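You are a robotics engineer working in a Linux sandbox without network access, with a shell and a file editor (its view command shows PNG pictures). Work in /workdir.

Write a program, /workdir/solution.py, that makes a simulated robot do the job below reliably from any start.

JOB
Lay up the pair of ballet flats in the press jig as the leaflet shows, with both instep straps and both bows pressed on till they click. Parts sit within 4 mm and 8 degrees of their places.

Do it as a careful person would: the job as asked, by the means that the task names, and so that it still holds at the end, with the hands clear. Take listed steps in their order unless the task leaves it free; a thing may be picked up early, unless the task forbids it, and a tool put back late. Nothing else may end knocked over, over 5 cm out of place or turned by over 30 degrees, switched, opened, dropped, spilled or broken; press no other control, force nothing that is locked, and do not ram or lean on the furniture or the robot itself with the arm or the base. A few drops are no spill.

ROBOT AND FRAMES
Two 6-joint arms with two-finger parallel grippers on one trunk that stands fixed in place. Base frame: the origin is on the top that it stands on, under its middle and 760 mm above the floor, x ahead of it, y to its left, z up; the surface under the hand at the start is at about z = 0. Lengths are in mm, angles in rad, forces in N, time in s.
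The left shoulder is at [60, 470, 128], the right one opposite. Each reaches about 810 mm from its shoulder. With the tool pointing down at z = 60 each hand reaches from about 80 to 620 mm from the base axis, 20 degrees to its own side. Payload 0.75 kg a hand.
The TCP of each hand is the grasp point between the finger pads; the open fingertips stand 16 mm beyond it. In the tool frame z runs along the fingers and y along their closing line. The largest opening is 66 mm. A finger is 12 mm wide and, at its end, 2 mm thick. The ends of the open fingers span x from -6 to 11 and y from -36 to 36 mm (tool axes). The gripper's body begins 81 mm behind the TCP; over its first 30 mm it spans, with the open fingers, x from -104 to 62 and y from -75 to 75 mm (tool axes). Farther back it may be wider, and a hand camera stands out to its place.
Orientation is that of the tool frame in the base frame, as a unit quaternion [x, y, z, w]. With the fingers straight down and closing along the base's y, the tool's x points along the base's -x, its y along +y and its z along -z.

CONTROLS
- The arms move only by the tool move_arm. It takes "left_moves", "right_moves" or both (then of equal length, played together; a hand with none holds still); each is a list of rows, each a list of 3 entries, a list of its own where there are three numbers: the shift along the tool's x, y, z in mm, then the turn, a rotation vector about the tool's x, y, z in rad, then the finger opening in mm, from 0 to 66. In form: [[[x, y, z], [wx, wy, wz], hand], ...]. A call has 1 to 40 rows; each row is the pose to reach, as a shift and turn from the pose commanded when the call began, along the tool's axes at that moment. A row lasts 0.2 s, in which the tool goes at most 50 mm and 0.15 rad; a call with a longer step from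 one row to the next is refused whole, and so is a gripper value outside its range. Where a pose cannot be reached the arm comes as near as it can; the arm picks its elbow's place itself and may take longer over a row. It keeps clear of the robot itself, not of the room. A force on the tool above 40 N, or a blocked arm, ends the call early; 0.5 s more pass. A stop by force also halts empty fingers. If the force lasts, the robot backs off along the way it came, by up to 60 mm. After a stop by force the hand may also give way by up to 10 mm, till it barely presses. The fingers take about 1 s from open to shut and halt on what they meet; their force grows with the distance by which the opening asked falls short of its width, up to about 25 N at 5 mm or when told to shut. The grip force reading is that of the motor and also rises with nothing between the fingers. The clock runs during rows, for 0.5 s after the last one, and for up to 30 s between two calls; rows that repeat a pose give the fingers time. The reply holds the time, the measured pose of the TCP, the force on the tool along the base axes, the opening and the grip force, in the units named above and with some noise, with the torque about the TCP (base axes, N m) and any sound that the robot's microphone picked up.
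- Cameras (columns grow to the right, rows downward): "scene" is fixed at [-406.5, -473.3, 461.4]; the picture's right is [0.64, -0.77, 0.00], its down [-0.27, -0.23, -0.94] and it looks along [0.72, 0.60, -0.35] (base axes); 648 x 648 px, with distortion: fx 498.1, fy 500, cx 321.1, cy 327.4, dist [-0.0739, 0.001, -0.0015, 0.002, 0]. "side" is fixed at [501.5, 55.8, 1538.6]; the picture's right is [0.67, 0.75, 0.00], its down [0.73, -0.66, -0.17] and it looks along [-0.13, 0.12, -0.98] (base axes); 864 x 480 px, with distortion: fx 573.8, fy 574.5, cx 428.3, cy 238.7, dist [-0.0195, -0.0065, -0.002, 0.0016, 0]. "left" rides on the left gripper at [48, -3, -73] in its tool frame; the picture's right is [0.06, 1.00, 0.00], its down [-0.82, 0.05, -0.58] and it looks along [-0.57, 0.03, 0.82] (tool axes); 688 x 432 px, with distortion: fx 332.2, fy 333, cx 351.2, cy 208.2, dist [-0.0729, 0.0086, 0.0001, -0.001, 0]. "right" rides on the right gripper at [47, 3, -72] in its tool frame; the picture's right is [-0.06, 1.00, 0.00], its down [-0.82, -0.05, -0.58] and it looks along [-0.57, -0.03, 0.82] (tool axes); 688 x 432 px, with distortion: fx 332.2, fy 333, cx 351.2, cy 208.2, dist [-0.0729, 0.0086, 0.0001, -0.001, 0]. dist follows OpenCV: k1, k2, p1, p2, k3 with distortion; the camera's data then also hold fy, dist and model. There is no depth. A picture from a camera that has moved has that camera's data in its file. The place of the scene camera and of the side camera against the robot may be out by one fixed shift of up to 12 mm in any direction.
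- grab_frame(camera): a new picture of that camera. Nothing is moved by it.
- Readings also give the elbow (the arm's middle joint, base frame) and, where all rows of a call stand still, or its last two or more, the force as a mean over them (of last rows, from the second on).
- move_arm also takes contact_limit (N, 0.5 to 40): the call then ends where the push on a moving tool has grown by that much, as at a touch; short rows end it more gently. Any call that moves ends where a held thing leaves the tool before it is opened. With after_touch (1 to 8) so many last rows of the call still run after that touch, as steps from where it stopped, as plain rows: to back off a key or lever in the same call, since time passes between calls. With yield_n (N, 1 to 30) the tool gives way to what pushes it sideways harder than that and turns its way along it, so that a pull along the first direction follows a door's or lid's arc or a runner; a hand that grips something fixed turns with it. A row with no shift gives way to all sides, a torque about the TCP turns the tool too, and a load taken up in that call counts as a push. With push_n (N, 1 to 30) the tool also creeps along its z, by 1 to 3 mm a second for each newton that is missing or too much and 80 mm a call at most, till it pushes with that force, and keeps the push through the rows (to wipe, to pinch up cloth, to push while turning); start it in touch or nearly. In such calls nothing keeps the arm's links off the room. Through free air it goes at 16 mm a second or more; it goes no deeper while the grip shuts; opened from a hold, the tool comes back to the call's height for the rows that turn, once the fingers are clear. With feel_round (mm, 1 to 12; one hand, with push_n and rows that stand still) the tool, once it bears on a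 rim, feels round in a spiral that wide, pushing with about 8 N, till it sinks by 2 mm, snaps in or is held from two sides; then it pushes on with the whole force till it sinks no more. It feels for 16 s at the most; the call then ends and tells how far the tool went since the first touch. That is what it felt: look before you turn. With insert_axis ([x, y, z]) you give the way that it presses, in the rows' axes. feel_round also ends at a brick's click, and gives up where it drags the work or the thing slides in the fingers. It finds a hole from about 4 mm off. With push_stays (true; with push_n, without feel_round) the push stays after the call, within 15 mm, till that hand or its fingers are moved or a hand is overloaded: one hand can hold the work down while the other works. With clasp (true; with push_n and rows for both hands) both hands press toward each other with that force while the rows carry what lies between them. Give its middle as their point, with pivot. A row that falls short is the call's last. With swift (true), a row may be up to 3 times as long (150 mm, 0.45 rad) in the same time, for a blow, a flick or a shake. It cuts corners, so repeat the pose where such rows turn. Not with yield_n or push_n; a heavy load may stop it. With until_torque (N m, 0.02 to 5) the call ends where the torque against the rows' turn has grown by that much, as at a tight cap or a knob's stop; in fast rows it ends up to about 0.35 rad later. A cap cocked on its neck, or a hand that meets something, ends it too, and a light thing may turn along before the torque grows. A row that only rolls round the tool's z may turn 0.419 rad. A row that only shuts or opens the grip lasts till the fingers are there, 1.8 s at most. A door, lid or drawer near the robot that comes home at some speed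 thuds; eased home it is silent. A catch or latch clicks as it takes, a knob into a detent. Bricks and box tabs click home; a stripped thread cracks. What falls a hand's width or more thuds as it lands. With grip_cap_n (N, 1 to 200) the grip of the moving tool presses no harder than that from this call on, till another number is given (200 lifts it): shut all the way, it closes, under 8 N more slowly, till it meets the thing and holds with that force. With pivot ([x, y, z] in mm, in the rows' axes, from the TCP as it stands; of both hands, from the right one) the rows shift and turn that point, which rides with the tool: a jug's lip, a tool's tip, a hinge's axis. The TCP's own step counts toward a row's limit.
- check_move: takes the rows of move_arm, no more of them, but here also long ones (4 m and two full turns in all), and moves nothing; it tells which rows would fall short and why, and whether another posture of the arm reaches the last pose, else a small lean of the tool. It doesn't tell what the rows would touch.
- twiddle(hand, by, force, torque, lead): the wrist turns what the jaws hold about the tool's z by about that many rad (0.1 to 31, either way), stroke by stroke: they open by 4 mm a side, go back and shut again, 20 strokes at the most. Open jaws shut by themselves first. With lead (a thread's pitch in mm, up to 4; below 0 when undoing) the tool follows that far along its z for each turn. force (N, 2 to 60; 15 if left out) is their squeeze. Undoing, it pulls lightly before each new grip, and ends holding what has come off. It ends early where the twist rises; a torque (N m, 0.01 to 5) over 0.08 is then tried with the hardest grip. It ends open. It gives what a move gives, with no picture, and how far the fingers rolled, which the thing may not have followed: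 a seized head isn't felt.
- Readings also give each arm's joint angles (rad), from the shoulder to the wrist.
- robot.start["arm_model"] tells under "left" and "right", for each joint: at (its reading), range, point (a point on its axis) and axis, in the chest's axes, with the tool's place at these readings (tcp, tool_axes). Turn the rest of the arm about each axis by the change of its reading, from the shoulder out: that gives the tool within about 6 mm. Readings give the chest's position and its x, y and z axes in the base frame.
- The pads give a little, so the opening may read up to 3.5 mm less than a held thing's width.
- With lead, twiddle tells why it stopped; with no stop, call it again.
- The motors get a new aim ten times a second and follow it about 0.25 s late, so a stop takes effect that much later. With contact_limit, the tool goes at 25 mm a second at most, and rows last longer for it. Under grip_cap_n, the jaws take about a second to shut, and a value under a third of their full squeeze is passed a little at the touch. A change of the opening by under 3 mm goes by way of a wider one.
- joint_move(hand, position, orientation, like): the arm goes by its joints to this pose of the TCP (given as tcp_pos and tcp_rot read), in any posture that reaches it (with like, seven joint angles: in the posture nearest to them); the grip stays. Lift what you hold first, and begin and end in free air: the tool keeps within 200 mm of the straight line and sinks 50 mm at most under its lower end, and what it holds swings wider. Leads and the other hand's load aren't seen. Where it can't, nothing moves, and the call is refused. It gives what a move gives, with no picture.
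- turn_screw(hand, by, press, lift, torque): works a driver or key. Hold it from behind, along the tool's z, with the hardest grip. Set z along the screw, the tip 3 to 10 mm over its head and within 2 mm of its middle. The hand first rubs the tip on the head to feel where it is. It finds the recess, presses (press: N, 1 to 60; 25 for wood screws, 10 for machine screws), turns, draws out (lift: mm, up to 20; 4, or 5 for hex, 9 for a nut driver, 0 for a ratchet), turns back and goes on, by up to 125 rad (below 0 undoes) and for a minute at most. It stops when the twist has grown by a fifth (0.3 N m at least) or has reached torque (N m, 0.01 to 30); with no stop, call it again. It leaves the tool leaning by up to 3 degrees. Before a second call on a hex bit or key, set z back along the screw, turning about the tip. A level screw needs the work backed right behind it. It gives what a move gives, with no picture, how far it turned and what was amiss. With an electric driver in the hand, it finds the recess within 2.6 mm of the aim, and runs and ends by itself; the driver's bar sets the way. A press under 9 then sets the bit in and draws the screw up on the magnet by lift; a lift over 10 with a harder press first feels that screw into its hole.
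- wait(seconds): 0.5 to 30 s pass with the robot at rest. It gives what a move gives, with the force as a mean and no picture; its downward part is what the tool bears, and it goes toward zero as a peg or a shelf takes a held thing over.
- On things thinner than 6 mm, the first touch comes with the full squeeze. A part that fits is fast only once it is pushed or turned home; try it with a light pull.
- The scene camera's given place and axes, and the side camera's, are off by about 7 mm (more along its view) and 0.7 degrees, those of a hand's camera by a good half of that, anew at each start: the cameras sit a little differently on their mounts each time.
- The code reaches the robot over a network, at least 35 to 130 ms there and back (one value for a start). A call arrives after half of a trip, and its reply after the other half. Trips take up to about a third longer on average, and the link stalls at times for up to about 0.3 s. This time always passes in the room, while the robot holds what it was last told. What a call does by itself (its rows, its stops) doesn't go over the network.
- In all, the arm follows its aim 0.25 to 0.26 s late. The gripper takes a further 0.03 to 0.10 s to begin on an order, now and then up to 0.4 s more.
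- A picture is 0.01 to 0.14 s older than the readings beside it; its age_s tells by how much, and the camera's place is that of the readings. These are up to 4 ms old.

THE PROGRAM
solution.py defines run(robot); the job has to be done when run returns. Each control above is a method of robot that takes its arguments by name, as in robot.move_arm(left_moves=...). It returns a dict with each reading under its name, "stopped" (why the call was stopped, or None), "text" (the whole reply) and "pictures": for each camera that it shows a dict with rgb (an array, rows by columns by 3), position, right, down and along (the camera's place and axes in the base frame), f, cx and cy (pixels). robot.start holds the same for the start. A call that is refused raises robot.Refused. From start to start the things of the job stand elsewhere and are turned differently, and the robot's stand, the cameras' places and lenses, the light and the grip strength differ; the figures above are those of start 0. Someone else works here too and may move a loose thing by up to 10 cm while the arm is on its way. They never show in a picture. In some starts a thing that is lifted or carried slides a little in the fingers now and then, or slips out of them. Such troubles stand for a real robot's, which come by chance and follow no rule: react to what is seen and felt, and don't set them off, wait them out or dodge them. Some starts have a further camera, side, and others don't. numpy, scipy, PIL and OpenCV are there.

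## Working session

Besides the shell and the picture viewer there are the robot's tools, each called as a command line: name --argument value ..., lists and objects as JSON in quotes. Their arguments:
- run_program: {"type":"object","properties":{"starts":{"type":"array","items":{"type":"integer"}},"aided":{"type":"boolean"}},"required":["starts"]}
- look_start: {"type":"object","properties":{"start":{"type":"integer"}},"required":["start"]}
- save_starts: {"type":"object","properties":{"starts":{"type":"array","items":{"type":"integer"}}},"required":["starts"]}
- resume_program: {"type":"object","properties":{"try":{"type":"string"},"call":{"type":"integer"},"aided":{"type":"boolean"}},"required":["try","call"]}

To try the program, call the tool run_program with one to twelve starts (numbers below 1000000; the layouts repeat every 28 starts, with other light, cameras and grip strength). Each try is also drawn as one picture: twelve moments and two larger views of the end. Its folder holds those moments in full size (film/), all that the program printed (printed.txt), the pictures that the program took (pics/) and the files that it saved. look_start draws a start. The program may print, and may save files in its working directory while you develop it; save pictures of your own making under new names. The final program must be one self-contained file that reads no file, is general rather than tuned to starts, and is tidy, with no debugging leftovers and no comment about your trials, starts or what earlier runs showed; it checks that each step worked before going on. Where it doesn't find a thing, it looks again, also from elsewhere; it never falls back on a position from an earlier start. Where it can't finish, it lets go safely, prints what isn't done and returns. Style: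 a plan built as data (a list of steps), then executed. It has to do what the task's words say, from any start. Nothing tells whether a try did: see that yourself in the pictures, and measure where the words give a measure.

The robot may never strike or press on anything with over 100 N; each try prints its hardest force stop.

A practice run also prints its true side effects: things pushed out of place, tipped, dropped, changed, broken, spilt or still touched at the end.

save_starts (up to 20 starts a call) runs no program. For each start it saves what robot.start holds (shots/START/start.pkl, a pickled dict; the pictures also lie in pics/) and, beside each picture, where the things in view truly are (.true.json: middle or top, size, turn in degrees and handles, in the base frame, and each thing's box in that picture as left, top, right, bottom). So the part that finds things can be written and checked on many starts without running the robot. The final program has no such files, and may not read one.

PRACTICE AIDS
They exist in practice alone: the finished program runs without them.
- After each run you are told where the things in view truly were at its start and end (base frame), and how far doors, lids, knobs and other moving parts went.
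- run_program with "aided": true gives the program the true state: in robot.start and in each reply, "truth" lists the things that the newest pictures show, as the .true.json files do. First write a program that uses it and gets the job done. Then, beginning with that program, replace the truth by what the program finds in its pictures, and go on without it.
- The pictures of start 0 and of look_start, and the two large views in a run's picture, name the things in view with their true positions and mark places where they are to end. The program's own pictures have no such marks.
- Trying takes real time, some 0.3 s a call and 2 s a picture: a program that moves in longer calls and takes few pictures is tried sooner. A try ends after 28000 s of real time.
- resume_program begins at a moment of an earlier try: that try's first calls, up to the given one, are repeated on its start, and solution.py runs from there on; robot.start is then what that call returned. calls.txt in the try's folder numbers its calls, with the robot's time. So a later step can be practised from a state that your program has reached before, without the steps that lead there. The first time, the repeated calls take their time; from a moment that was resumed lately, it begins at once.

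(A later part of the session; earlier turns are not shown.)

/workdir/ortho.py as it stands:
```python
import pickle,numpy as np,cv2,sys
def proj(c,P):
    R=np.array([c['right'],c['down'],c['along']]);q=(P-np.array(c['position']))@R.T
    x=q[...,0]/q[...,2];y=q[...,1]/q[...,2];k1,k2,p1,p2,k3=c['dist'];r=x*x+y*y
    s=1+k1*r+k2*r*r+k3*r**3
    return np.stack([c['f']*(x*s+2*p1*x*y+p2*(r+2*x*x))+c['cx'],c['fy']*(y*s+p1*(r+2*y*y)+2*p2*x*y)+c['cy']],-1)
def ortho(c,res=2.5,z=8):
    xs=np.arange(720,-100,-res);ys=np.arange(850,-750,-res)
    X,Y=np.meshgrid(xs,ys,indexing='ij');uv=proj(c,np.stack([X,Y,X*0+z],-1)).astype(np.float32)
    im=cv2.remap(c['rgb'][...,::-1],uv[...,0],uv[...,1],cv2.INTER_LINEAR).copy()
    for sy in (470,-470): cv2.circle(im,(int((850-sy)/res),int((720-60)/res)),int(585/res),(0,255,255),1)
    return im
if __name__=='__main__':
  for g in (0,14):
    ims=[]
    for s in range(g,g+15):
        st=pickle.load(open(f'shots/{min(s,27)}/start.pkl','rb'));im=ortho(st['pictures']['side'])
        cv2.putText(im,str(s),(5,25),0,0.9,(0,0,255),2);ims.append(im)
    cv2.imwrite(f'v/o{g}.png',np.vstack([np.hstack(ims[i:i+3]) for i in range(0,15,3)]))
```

View /workdir/v/o0.png

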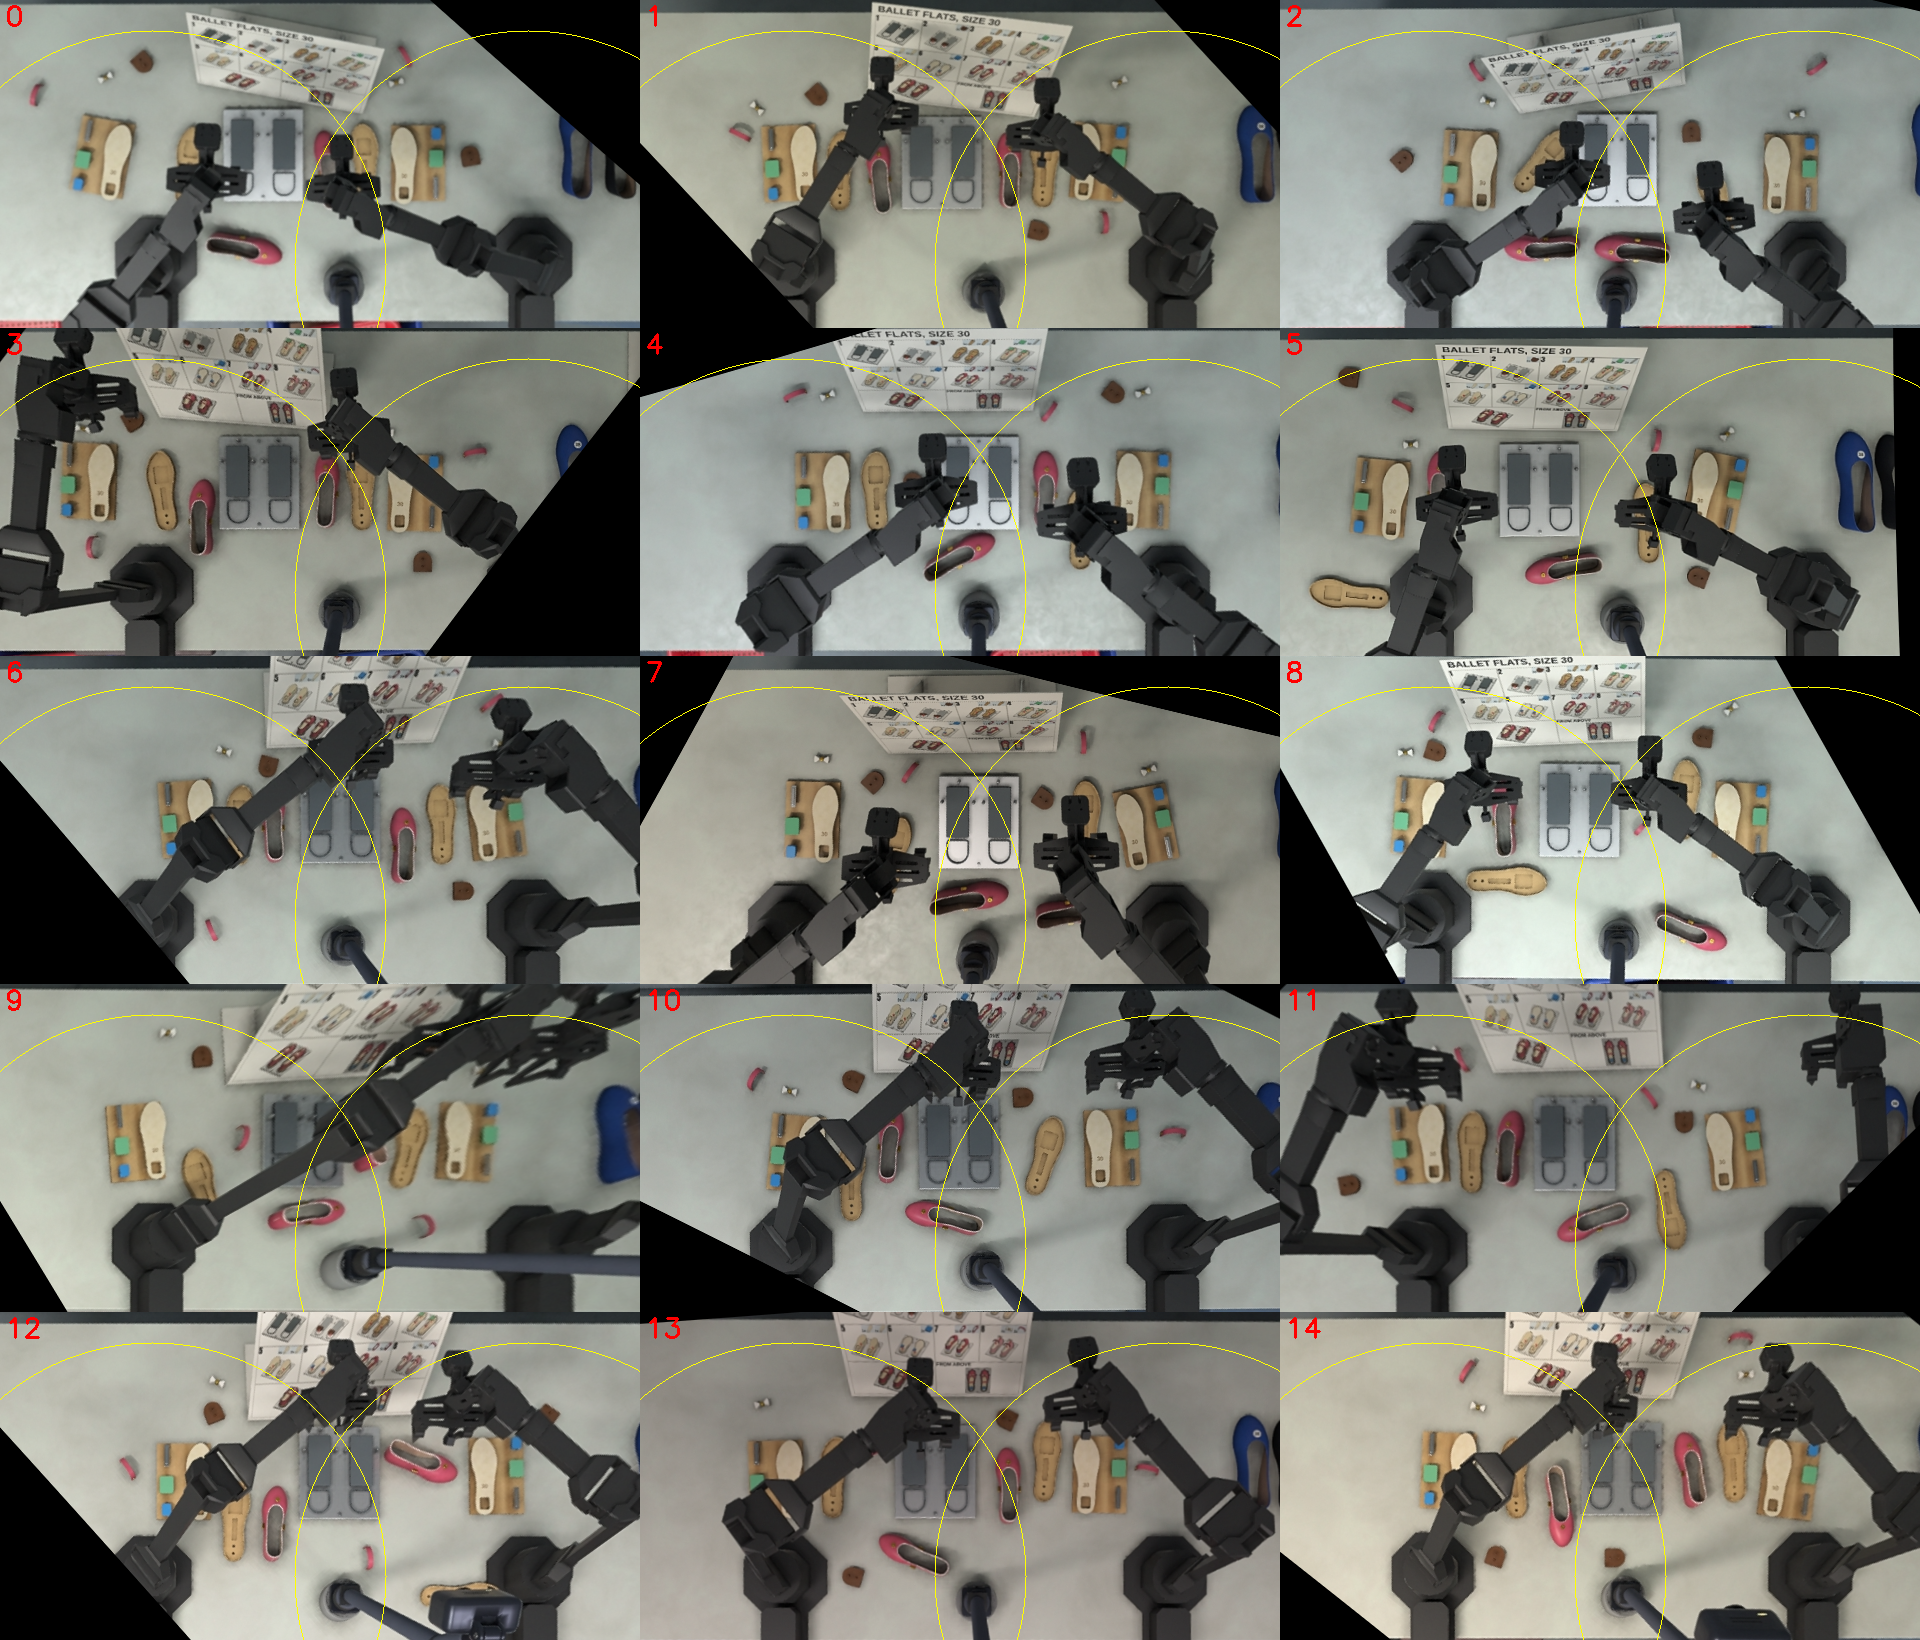

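View /workdir/v/o14.png

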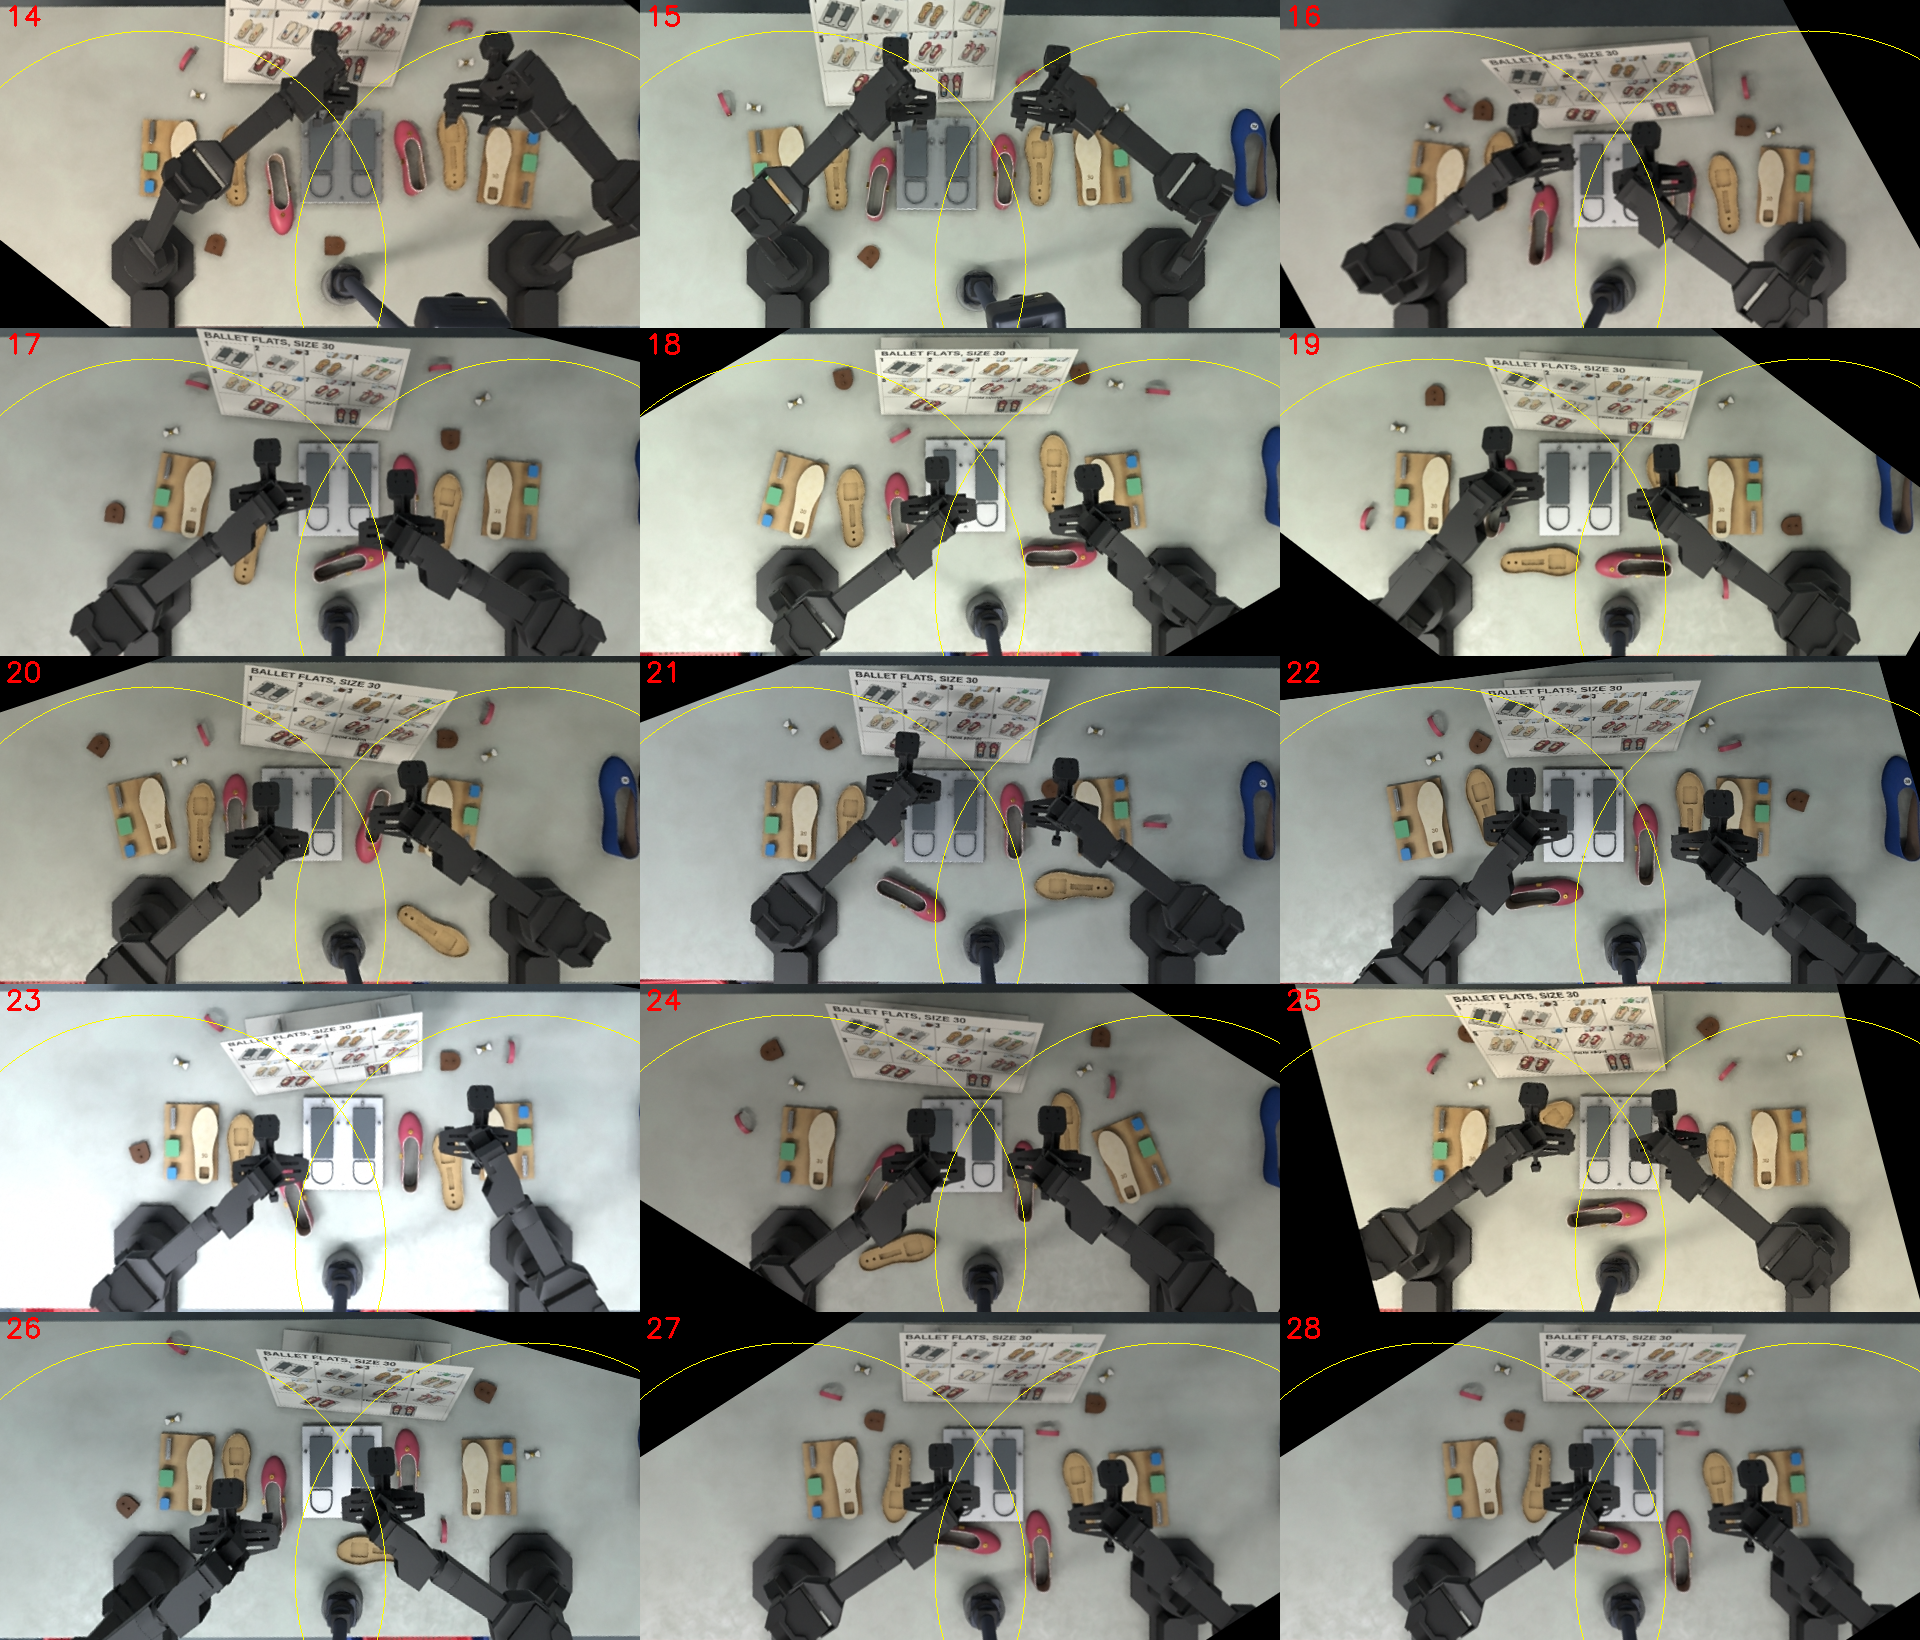

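```bash
cd /workdir; cat > devlib.py <<'EOF'
import numpy as np, time, pickle, os, sys
from scipy.spatial.transform import Rotation as Rot
import cv2
D = Rot.from_quat([0,1,0,0])
def ori(yaw=0, tilt=0, roll=0):
    return Rot.from_euler('z', yaw, degrees=True)*Rot.from_euler('y', -tilt, degrees=True)*Rot.from_euler('x', roll, degrees=True)*D
CAM = {'left':(np.array([48,-3,-73.]),np.array([-0.57,0.03,0.82])),'right':(np.array([47,3,-72.]),np.array([-0.57,-0.03,0.82]))}
class Dev:
    def __init__(s, robot):
        s.robot=robot; s.r=robot.start; s.log=[]; s.moves=[]
        s.cmd = {h: (np.array(robot.start[h+'_tcp_pos']), Rot.from_quat(robot.start[h+'_tcp_rot'])) for h in ('left','right')}
        s.w={h:66 for h in s.cmd}
    def pose(s,h): return np.array(s.r[h+'_tcp_pos']), Rot.from_quat(s.r[h+'_tcp_rot'])
    def go(s, h, p, R, w=None, step=40, hold=1, **kw):
        if w is None: w=s.w[h]
        s.w[h]=w
        p0, R0 = s.cmd[h]
        d = R0.inv().apply(np.array(p)-p0); rv = (R0.inv()*R).as_rotvec()
        n = int(max(np.linalg.norm(d)/step, np.linalg.norm(rv)/0.14))+1
        rows = [[list(d*(i+1)/n), list(rv*(i+1)/n), w] for i in range(n)]
        rows += [rows[-1]]*hold
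        s.r = r = s.robot.move_arm(**{h+'_moves': rows}, **kw)
        s.cmd[h] = (np.array(p,float), R)
        pm,Rm=s.pose(h)
        s.moves.append((h,np.array(p,float),R.as_quat(),{k:v for k,v in r.items() if k not in('pictures','truth')}))
        extra=[k+':'+str(v) for k,v in r.items() if not k.startswith(('left','right','chest','text','clock','pictures','truth','stopped'))]
        print(f"{r['clock']:.1f} {h} cmd {np.round(p,1)} err {np.round(pm-p,1)} rot {np.round(np.degrees((Rm*R.inv()).as_rotvec()),1)} F {r[h+'_wrist_force']} w {r[h+'_gripper_width']} g {r[h+'_gripper_force']}", r['stopped'] or '', *extra)
        return r
    def look(s,c,tag=''):
        r = s.robot.grab_frame(camera=c)
        e=dict(cam=c,tag=tag,pic=r['pictures'][c],truth=r.get('truth'),read={k:v for k,v in s.r.items() if k not in('pictures','truth')})
        s.log.append(e); return e
    def view(s,h,target,dist,yaw,tilt,tag='',off=12):
        R=ori(yaw,tilt); c,a=CAM[h]
        ray=Rot.from_euler('y',off,degrees=True).apply(a/np.linalg.norm(a))
        p=np.array(target)-R.apply(c+ray*dist)
        s.go(h,p,R); return s.look(h,tag)
    def save(s):
        pickle.dump(dict(log=s.log,moves=s.moves,start={k:v for k,v in s.robot.start.items() if k!='pictures'}),open('log.pkl','wb'))
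EOF
cat devlib.py > solution.py; cat >> solution.py <<'EOF'
def run(robot):
    d=Dev(robot); h='left'
    d.go('right',[300,-300,250],ori())
    # leaflet
    for y,z in ((330,125),(240,125),(150,125),(70,125),(270,45),(110,45)):
        d.view(h,[480+z*0.6,y,z],175,0,10,'leaf',off=8)
    d.go(h,[300,250,200],ori())
    for name,t,dist,views in (('heel',[551,501,7],150,[(0,-15),(0,15),(70,10),(-30,35)]),
                        ('bow',[515,594,5],135,[(0,-15),(0,15),(70,10),(25,35)]),
                        ('strap',[471,765,15],150,[(0,-15),(75,10),(75,35),(0,20),(130,20)]),
                        ('tray',[305,600,15],230,[(0,-15),(80,-15),(80,20),(0,20)]),
                        ('shank',[382,634,17],140,[(0,-10),(60,20)]),
                        ('gel',[270,655,17],140,[(0,-10),(60,20)]),
                        ('sole',[294,385,7],200,[(0,-20),(-90,-20),(-90,15),(0,15)]),
                        ('jig',[320,200,10],250,[(0,-20),(-90,-20),(-90,10),(-45,15)]),
                        ('upper',[87,245,22],190,[(-90,-15),(-90,15),(-10,0),(-50,20)]),
                        ):
        p=d.cmd[h][0].copy(); p[2]=max(p[2],150); d.go(h,p,d.cmd[h][1])
        for yaw,tilt in views: d.view(h,t,dist,yaw,tilt,name)
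    d.save()
EOF
```

```text
(no output)
```

run_program --starts '[0]' --aided true

```text
start 0: the program ran to its end; ended at 111 s after 89 calls; force stops 0; side effects: none; picture: runs/004_start0/film.png
truly, at the start (base frame, mm): low heel middle [551.0, 501.0, 7.0], turned -50.0 degrees; left cup sole middle [294.0, 385.0, 7.0], turned -98.0 degrees; steel shank middle [382.0, 634.0, 17.0], turned -101.0 degrees; forefoot cushion middle [311.0, 648.0, 17.0], turned -101.0 degrees; left insole middle [304.0, 568.0, 17.0], turned -101.0 degrees; gel heel pad middle [250.0, 659.0, 18.0], turned -101.0 degrees; left pink upper middle [87.0, 245.0, 22.0], turned 167.0 degrees; low heel middle [318.0, -318.0, 7.0], turned 100.0 degrees; right cup sole middle [300.0, -53.0, 7.0], turned -89.0 degrees; steel shank middle [240.0, -230.0, 17.0], turned -90.0 degrees; forefoot cushion middle [313.0, -230.0, 17.0], turned -90.0 degrees; right insole middle [295.0, -150.0, 17.0], turned -90.0 degrees; gel heel pad middle [375.0, -230.0, 18.0], turned -90.0 degrees; right pink upper middle [287.0, 38.0, 22.0], turned -85.0 degrees; instep strap middle [471.0, 765.0, 15.0], turned 164.0 degrees; white bow middle [515.0, 594.0, 5.0], turned -63.0 degrees
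truly, at the end (base frame, mm): low heel middle [551.0, 501.0, 7.0], turned -50.0 degrees; left cup sole middle [294.0, 385.0, 7.0], turned -98.0 degrees; steel shank middle [382.0, 634.0, 17.0], turned -101.0 degrees; forefoot cushion middle [311.0, 648.0, 17.0], turned -101.0 degrees; left insole middle [304.0, 568.0, 17.0], turned -101.0 degrees; gel heel pad middle [250.0, 659.0, 18.0], turned -101.0 degrees; left pink upper middle [87.0, 245.0, 22.0], turned 167.0 degrees; low heel middle [318.0, -318.0, 7.0], turned 100.0 degrees; right cup sole middle [300.0, -53.0, 7.0], turned -89.0 degrees; steel shank middle [240.0, -230.0, 17.0], turned -90.0 degrees; forefoot cushion middle [313.0, -230.0, 17.0], turned -90.0 degrees; right insole middle [295.0, -150.0, 17.0], turned -90.0 degrees; gel heel pad middle [375.0, -230.0, 18.0], turned -90.0 degrees; right pink upper middle [287.0, 38.0, 22.0], turned -85.0 degrees; instep strap middle [469.0, 765.0, 15.0], turned 163.0 degrees; white bow middle [515.0, 594.0, 5.0], turned -63.0 degrees
5 131.5] err [-0.1 53.8 -2.3] rot [-1.1  0.2  0.5] F [6.4, 0.6, 0.1] w 65.8 g 0.0 
65.8 left cmd [218.9 596.1 131.5] err [-2.1 50.9 -5.2] rot [-0.9 -0.3 -0.2] F [-0.4, -4.9, -1.9] w 65.8 g 0.0 
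66.9 left cmd [218.9 596.1 150. ] err [-1.9 50.7 -6.7] rot [-1.4 -0.3 -0.2] F [-0.1, 0.3, -4.4] w 65.8 g 0.1 
68.7 left cmd [385.6 632.8  73.2] err [-4.6 50.6 -6. ] rot [-1.3 -0.   0.1] F [-7.2, -4.7, -1.3] w 65.8 g 0.2 
71.4 left cmd [370.5 611.7  67.5] err [-1.3 54.2 -6. ] rot [-1.3  0.6  0.2] F [6.4, 4.0, -2.5] w 65.8 g 0.0 
72.8 left cmd [370.5 611.7 150. ] err [ -3.   53.1 -10. ] rot [-1.5  0.9  0.1] F [0.4, 1.5, -4.4] w 65.8 g 0.0 
75.6 left cmd [273.6 653.8  73.2] err [-1.1 51.1 -3.5] rot [-1.  -0.4 -0.1] F [-3.7, -3.8, 0.2] w 65.8 g 0.1 
78.3 left cmd [258.5 632.7  67.5] err [-0.4 52.4 -4.5] rot [-1.4 -0.1 -0. ] F [4.2, 4.5, 0.7] w 65.8 g 0.0 
79.8 left cmd [258.5 632.7 150. ] err [-3.1 51.9 -7.4] rot [-1.6  0.2 -0.2] F [0.0, 0.5, -4.6] w 65.8 g 0.1 
82.4 left cmd [304.4 382.  121.7] err [-2.  56.9 -1.9] rot [-0.1 -0.1  0.4] F [-5.6, 1.2, -1.9] w 65.8 g 0.1 
85.7 left cmd [291.  374.6 121.7] err [-0.6 55.4 -1.3] rot [-0.5  0.3  0.7] F [5.3, -1.9, -0.2] w 65.8 g 0.1 
87.6 left cmd [291.  442.3 106.9] err [-0.6 54.2  0.4] rot [-0.3 -0.5 -0.1] F [-1.9, -1.0, 0.2] w 65.8 g 0.0 
90.9 left cmd [236.7 382.  106.9] err [ 0.2 55.3  1.1] rot [-0.5 -0.4  0.5] F [4.7, 0.1, 1.9] w 65.8 g 0.1 
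92.2 left cmd [236.7 382.  150. ] err [-3.1 56.5 -2.9] rot [-0.2  0.3  0.6] F [0.6, 0.0, -3.9] w 65.8 g 0.0 
94.1 left cmd [327.9 195.5 174.6] err [-1.  57.7  0. ] rot [ 0.1 -0.2  0.3] F [-6.6, 3.9, -2.8] w 65.8 g 0.1 
97.4 left cmd [315.5 192.1 174.6] err [ 0.3 53.7 -2.9] rot [0.8 0.5 0.5] F [6.4, -7.1, 1.3] w 65.8 g 0.0 
99.1 left cmd [315.5 275.4 156.5] err [-2.1 53.7 -0.6] rot [ 0.1  0.5 -0.1] F [5.9, -3.3, 0.6] w 65.8 g 0.0 
101.2 left cmd [254.6 259.  149.3] err [-1.4 55.9 -0.6] rot [ 0.1 -0.1  0.1] F [4.9, -2.8, 2.5] w 65.8 g 0.1 
102.3 left cmd [254.6 259.  150. ] err [-1.6 56.  -1.4] rot [ 0.1 -0.1  0.2] F [2.7, -0.7, -1.3] w 65.8 g 0.1 
104.5 left cmd [ 84.3 243.3 127.2] err [ 0.4 57.  -1.7] rot [ 0.1 -0.8  0.1] F [-0.5, 4.6, -2.2] w 65.8 g 0.0 
106.2 left cmd [ 84.3 296.2 114. ] err [ 0.3 55.1  0.5] rot [ 0.1 -0.7  0. ] F [-0.4, -1.6, 3.6] w 65.8 g 0.0 
109.3 left cmd [ 61.3 246.8 124.1] err [ 1.  57.6 -3.1] rot [ 0.1 -1.  -0.1] F [-0.2, 3.9, -2.8] w 65.8 g 0.2 
111.4 left cmd [ 47.  288.4 109.2] err [ 0.2 54.5 -0.2] rot [-0.2 -0.6 -0.1] F [-0.9, -3.5, 2.2] w 65.8 g 0.0
```

```bash
cd /workdir; cut -c1-330 runs/004_start0/printed.txt | head -32; cat > sheet.py <<'EOF'
import pickle,sys,cv2,numpy as np
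def sheet(ims,cols,path,scale=1):
    ims=[cv2.resize(i,None,fx=scale,fy=scale,interpolation=cv2.INTER_AREA if scale<1 else cv2.INTER_CUBIC) for i in ims]
    H=max(i.shape[0] for i in ims);W=max(i.shape[1] for i in ims)
    ims=[cv2.copyMakeBorder(i,0,H-i.shape[0],0,W-i.shape[1],0) for i in ims]
    while len(ims)%cols: ims.append(ims[0]*0)
    cv2.imwrite(path,np.vstack([np.hstack(ims[i:i+cols]) for i in range(0,len(ims),cols)]))
if __name__=='__main__':
    L=pickle.load(open(f'runs/{sys.argv[1]}/log.pkl','rb'))['log']
    idx=eval(sys.argv[2]);ims=[]
    for i in idx:
        im=cv2.rotate(np.ascontiguousarray(L[i]['pic']['rgb'][...,::-1]),cv2.ROTATE_180)
        cv2.putText(im,f"{i} {L[i]['tag']}",(5,20),0,0.6,(0,255,255),2);ims.append(im)
    sheet(ims,int(sys.argv[3]) if len(sys.argv)>3 else 2,'v/a.png',float(sys.argv[4]) if len(sys.argv)>4 else 1)
EOF
python3 sheet.py 004_start0 "range(6)"
```

```text
2.6 right cmd [ 300 -300  250] err [ 0.9  0.3 -2.5] rot [ 0.7 -0.1 -0.1] F [6.7, 4.1, 3.3] w 66.1 g 0.0 
4.6 left cmd [510.2 327.7 201.5] err [-2.9  2.3 -0.1] rot [-0.2  0.7  0.1] F [-7.7, 2.4, -2.6] w 65.8 g 0.0 
6.1 left cmd [510.2 237.7 201.5] err [-1.3 -0.4 -0.8] rot [ 0.   0.4 -0.1] F [-9.5, 5.5, -4.5] w 65.8 g 0.0 
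7.6 left cmd [510.2 147.7 201.5] err [-0.1 -0.   0.1] rot [ 0.1  0.4 -0.2] F [-12.7, 8.8, -5.1] w 65.8 g 0.0 
8.7 left cmd [510.2  67.7 201.5] err [-0.3 54.8 -0.9] rot [ 0.1  0.2 -0.3] F [-4.8, 4.1, -0.7] w 65.8 g 0.1 
10.9 left cmd [462.2 267.7 121.5] err [ 3.2 54.6 -7.1] rot [0.3 1.1 0.1] F [10.0, -4.7, -0.2] w 65.8 g 0.0 
12.8 left cmd [462.2 107.7 121.5] err [-2.7 56.8 -0.6] rot [ 0.1  0.2 -0.1] F [-7.8, 6.5, -0.8] w 65.8 g 0.1 
14.9 left cmd [300 250 200] err [-0.6 54.5 -1.6] rot [ 0.1 -0.1  0.2] F [6.0, -3.9, 1.4] w 65.8 g 0.0 
15.9 left cmd [300. 250. 200.] err [-0.8 54.6 -1.7] rot [ 0.1 -0.1  0.2] F [4.9, -4.6, 2.1] w 65.8 g 0.2 
18.7 left cmd [558.1 499.5  72.6] err [-0.1 53.2 -2.7] rot [-0.8  0.4  0.3] F [-14.0, -2.0, -1.7] w 65.8 g 0.1 
20.4 left cmd [524.4 499.5  67.4] err [ -0.8  53.1 -10.7] rot [-1.1  1.4  0.1] F [9.8, 3.0, -2.0] w 65.8 g 0.1 
23.1 left cmd [545.1 480.5  69.5] err [-3.1 54.2 -1.4] rot [-0.7  0.4  0.1] F [-9.8, 0.1, 0.4] w 65.8 g 0.1 
26.6 left cmd [510.7 522.5  54.6] err [-3.8 53.1 -1.4] rot [-0.7 -0.1  0.2] F [-6.5, -3.0, 1.1] w 65.8 g 0.0 
28.1 left cmd [510.7 522.5 150. ] err [ -3.1  53.2 -11.8] rot [-1.5  1.1  0. ] F [1.4, 0.2, -4.8] w 65.8 g 0.1 
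30.5 left cmd [524.1 592.9  55.8] err [-3.  54.  -3.9] rot [-0.7  0.1 -0. ] F [-12.6, -3.1, -0.9] w 65.8 g 0.1 
32.2 left cmd [497.5 592.9  53.5] err [ -1.6  51.8 -11.9] rot [-1.4  1.1 -0.1] F [9.9, 3.9, -2.0] w 65.8 g 0.0 
34.9 left cmd [511.5 581.3  54.9] err [-4.2 53.3 -3.1] rot [-0.9  0.  -0.1] F [-8.1, -2.5, -0.8] w 65.8 g 0.1 
37.2 left cmd [485.5 579.1  44.6] err [-0.8 51.6 -8.3] rot [-1.1  1.   0. ] F [6.8, 1.5, -4.2] w 65.8 g 0.2 
38.7 left cmd [485.5 579.1 150. ] err [ -1.6  52.8 -13.8] rot [-1.2  1.4  0. ] F [1.3, -0.2, -4.4] w 65.8 g 0.0 
40.9 left cmd [478.1 763.5  80.6] err [-1.4 51.6 -6.8] rot [-1.  -0.1  0.1] F [-13.4, -10.0, -1.7] w 65.8 g 0.0 
43.8 left cmd [466.9 744.1  77.5] err [ -2.7  53.2 -16.8] rot [-2.1  1.  -0. ] F [12.0, 8.0, -2.1] w 65.8 g 0.1 
45.5 left cmd [460.6 720.5  62.6] err [ -2.6  52.7 -13.1] rot [-1.6  1.1  0.2] F [8.9, 4.8, -2.4] w 65.8 g 0.0 
48.4 left cmd [439.2 763.5  72.8] err [-2.3 52.  -6.1] rot [-1.1  0.1  0.3] F [-5.1, -6.0, 0.2] w 65.8 g 0.0 
52.7 left cmd [492.6 741.6  72.8] err [-2.1 53.7 -5.5] rot [-1.2  0.1 -0.1] F [-10.9, -6.0, -0.8] w 65.8 g 0.1 
54.0 left cmd [492.6 741.6 150. ] err [ -1.4  53.3 -11.2] rot [-1.6  0.6 -0. ] F [-6.4, -4.6, -3.3] w 65.8 g 0.0 
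58.2 left cmd [301.3 596.1 159.8] err [ 1.  55.2 -5. ] rot [-1.1  0.1  0.4] F [6.9, 3.7, -1.2] w 65.8 g 0.0 
61.0 left cmd [308.2 595.6 159.8] err [ 0.1 54.6 -4.9] rot [-1.4  0.6 -0.2] F [5.8, 6.1, 1.5] w 65.8 g 0.0 
62.9 left cmd [293.9 514.5 131.5] err [-0.1 53.8 -2.3] rot [-1.1  0.2  0.5] F [6.4, 0.6, 0.1] w 65.8 g 0.0 
65.8 left cmd [218.9 596.1 131.5] err [-2.1 50.9 -5.2] rot [-0.9 -0.3 -0.2] F [-0.4, -4.9, -1.9] w 65.8 g 0.0 
66.9 left cmd [218.9 596.1 150. ] err [-1.9 50.7 -6.7] rot [-1.4 -0.3 -0.2] F [-0.1, 0.3, -4.4] w 65.8 g 0.1 
68.7 left cmd [385.6 632.8  73.2] err [-4.6 50.6 -6. ] rot [-1.3 -0.   0.1] F [-7.2, -4.7, -1.3] w 65.8 g 0.2 
71.4 left cmd [370.5 611.7  67.5] err [-1.3 54.2 -6. ] rot [-1.3  0.6  0.2] F [6.4, 4.0, -2.5] w 65.8 g 0.0 
```

View /workdir/v/a.png

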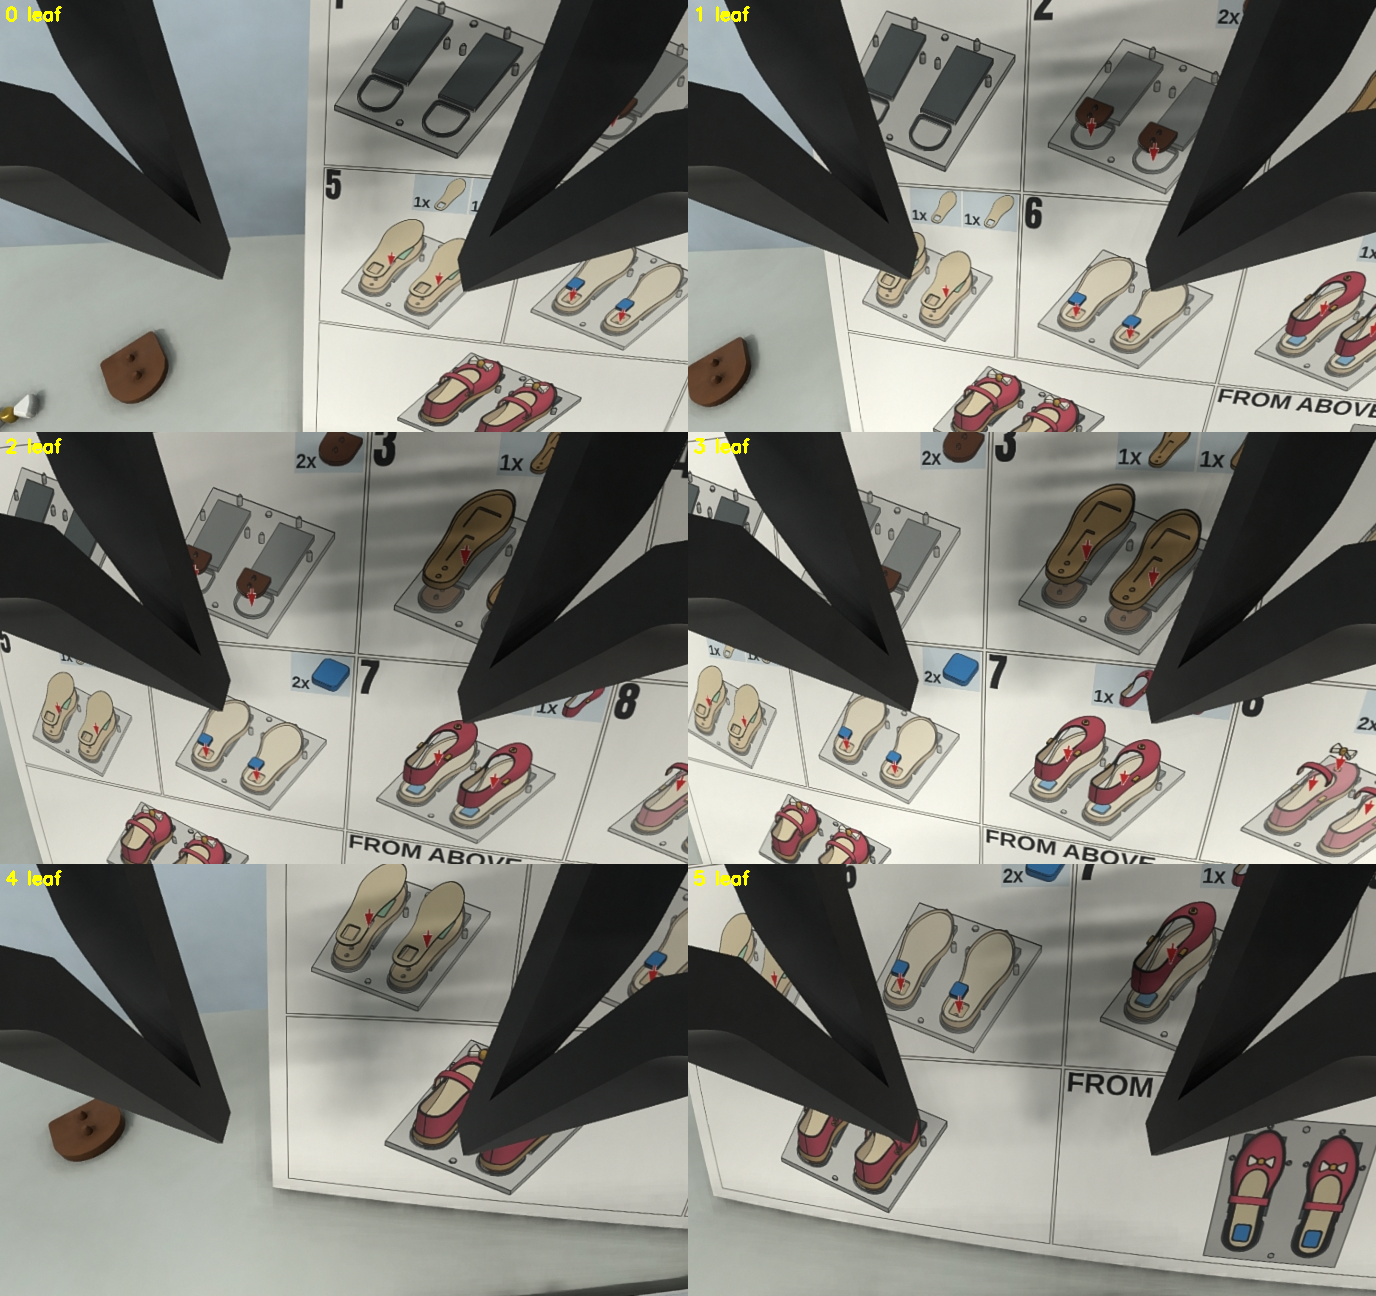

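```bash
cd /workdir; python3 - <<'EOF'
import pickle,cv2,numpy as np
from sheet import sheet
from ortho import proj
L=pickle.load(open('runs/004_start0/log.pkl','rb'))['log']
T={'heel':[551,501,7],'bow':[515,594,5],'strap':[471,765,15],'shank':[382,634,17],'gel':[270,655,17]}
ims=[]
for i,e in enumerate(L):
    if e['tag'] in T:
        u,v=proj(e['pic'],np.array(T[e['tag']],float))
        im=cv2.getRectSubPix(np.ascontiguousarray(e['pic']['rgb'][...,::-1]),(190,190),(float(u),float(v)))
        im=cv2.resize(cv2.rotate(im,cv2.ROTATE_180),None,fx=2,fy=2,interpolation=cv2.INTER_CUBIC)
        cv2.putText(im,str(i),(5,20),0,0.6,(0,255,255),2);ims.append(im)
sheet(ims,5,'v/a.png')
print([(i,e['tag']) for i,e in enumerate(L)])
EOF
```

```text
[(0, 'leaf'), (1, 'leaf'), (2, 'leaf'), (3, 'leaf'), (4, 'leaf'), (5, 'leaf'), (6, 'heel'), (7, 'heel'), (8, 'heel'), (9, 'heel'), (10, 'bow'), (11, 'bow'), (12, 'bow'), (13, 'bow'), (14, 'strap'), (15, 'strap'), (16, 'strap'), (17, 'strap'), (18, 'strap'), (19, 'tray'), (20, 'tray'), (21, 'tray'), (22, 'tray'), (23, 'shank'), (24, 'shank'), (25, 'gel'), (26, 'gel'), (27, 'sole'), (28, 'sole'), (29, 'sole'), (30, 'sole'), (31, 'jig'), (32, 'jig'), (33, 'jig'), (34, 'jig'), (35, 'upper'), (36, 'upper'), (37, 'upper'), (38, 'upper')]
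```

View /workdir/v/a.png

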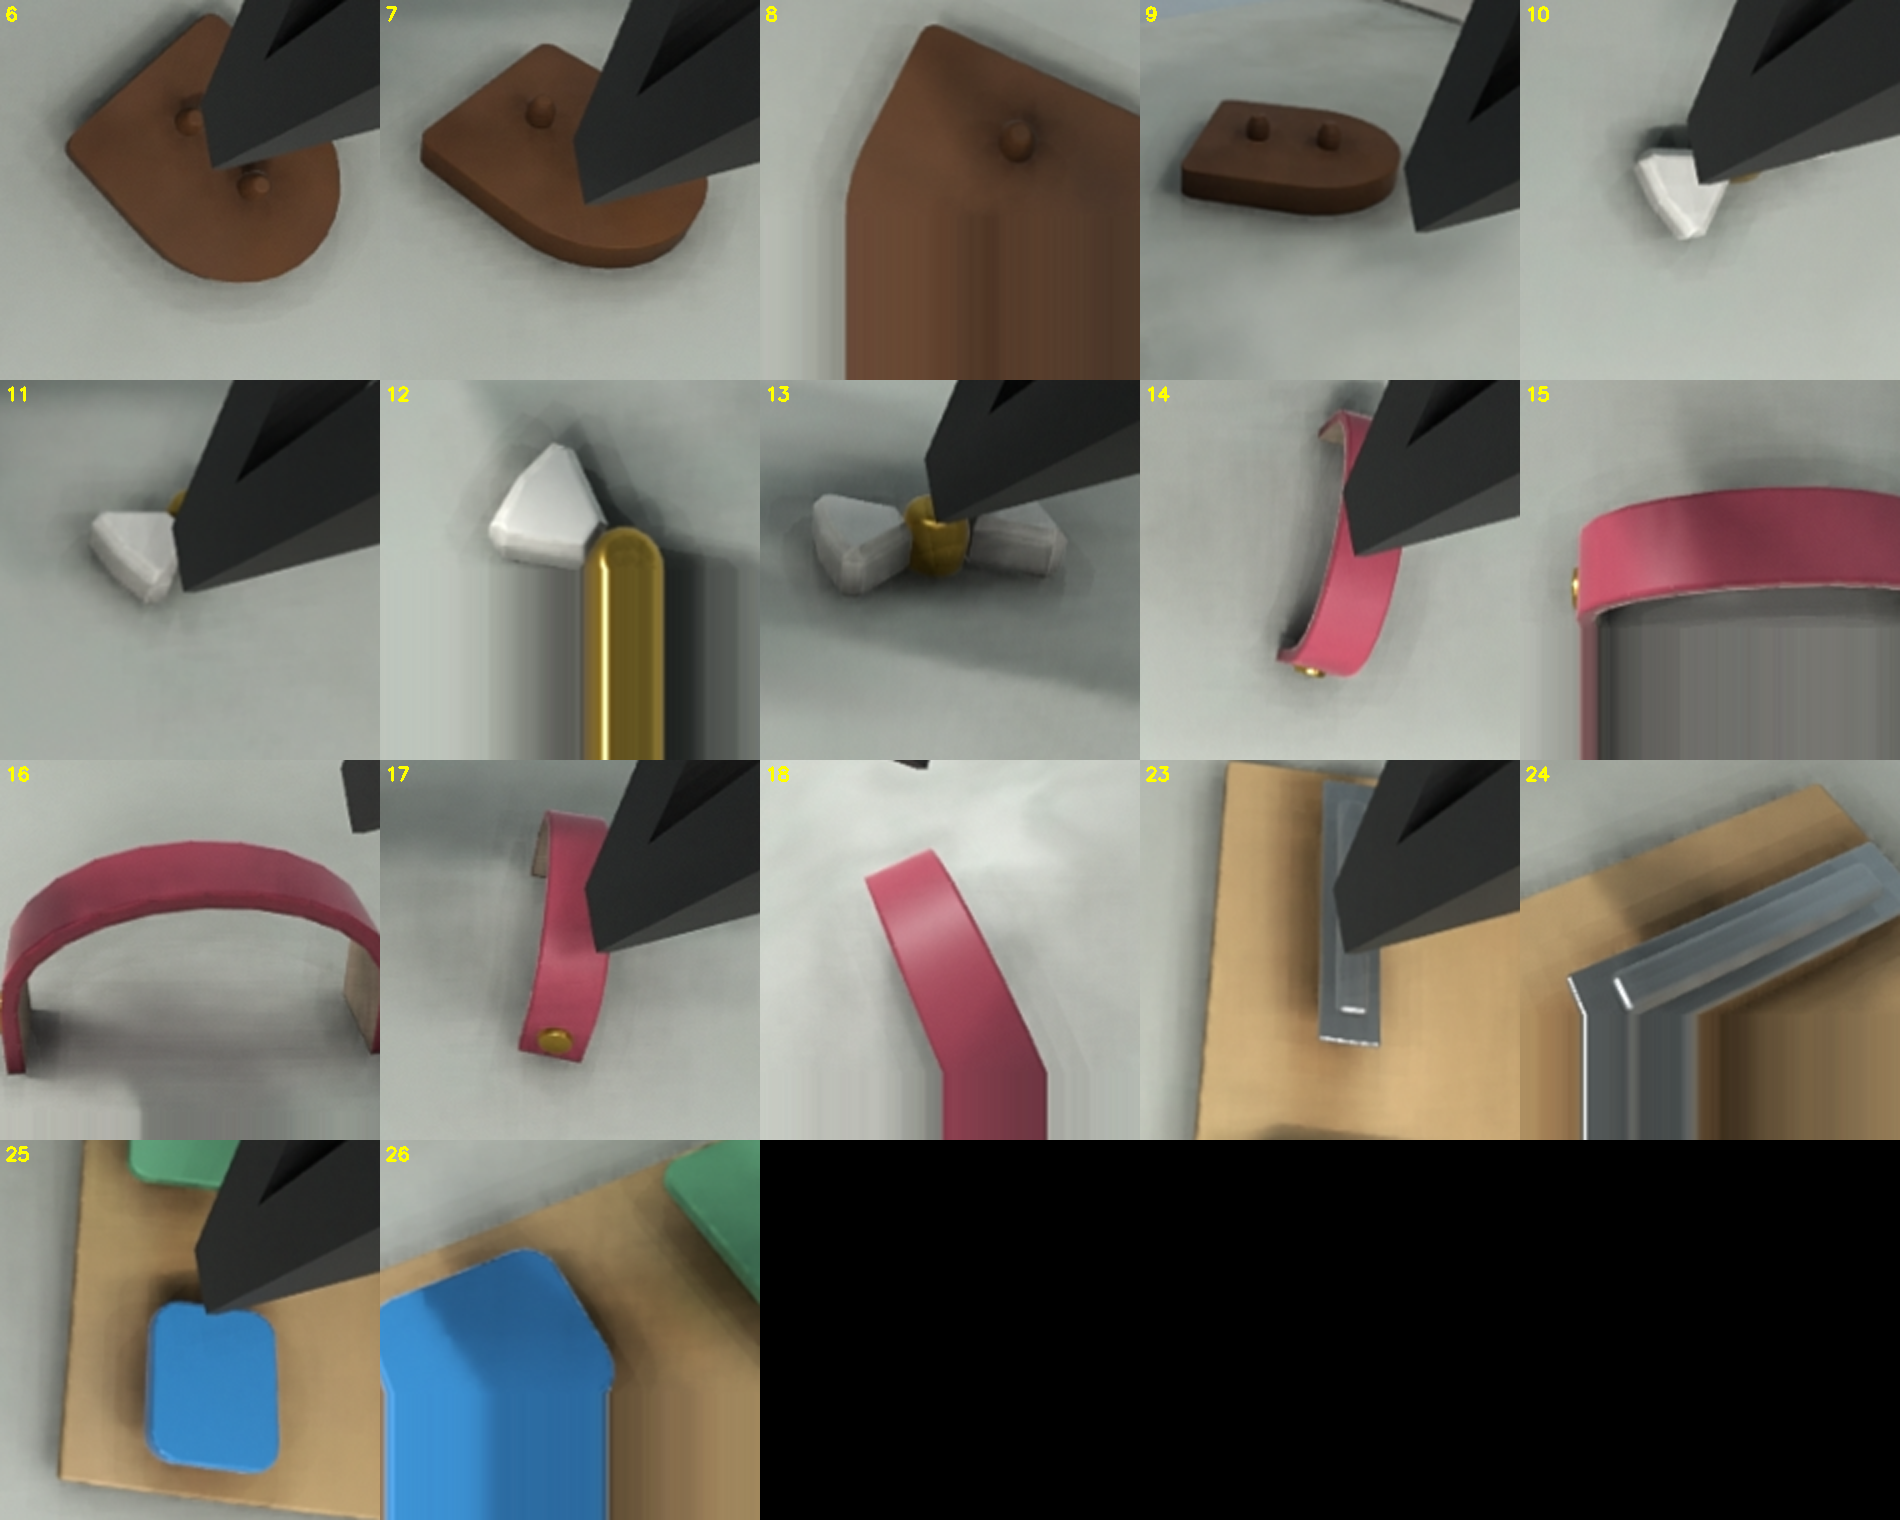

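```bash
cd /workdir; python3 sheet.py 004_start0 "[20,21,28,29,32,33,35,36,37]" 3 0.95
```

```text
(no output)
```

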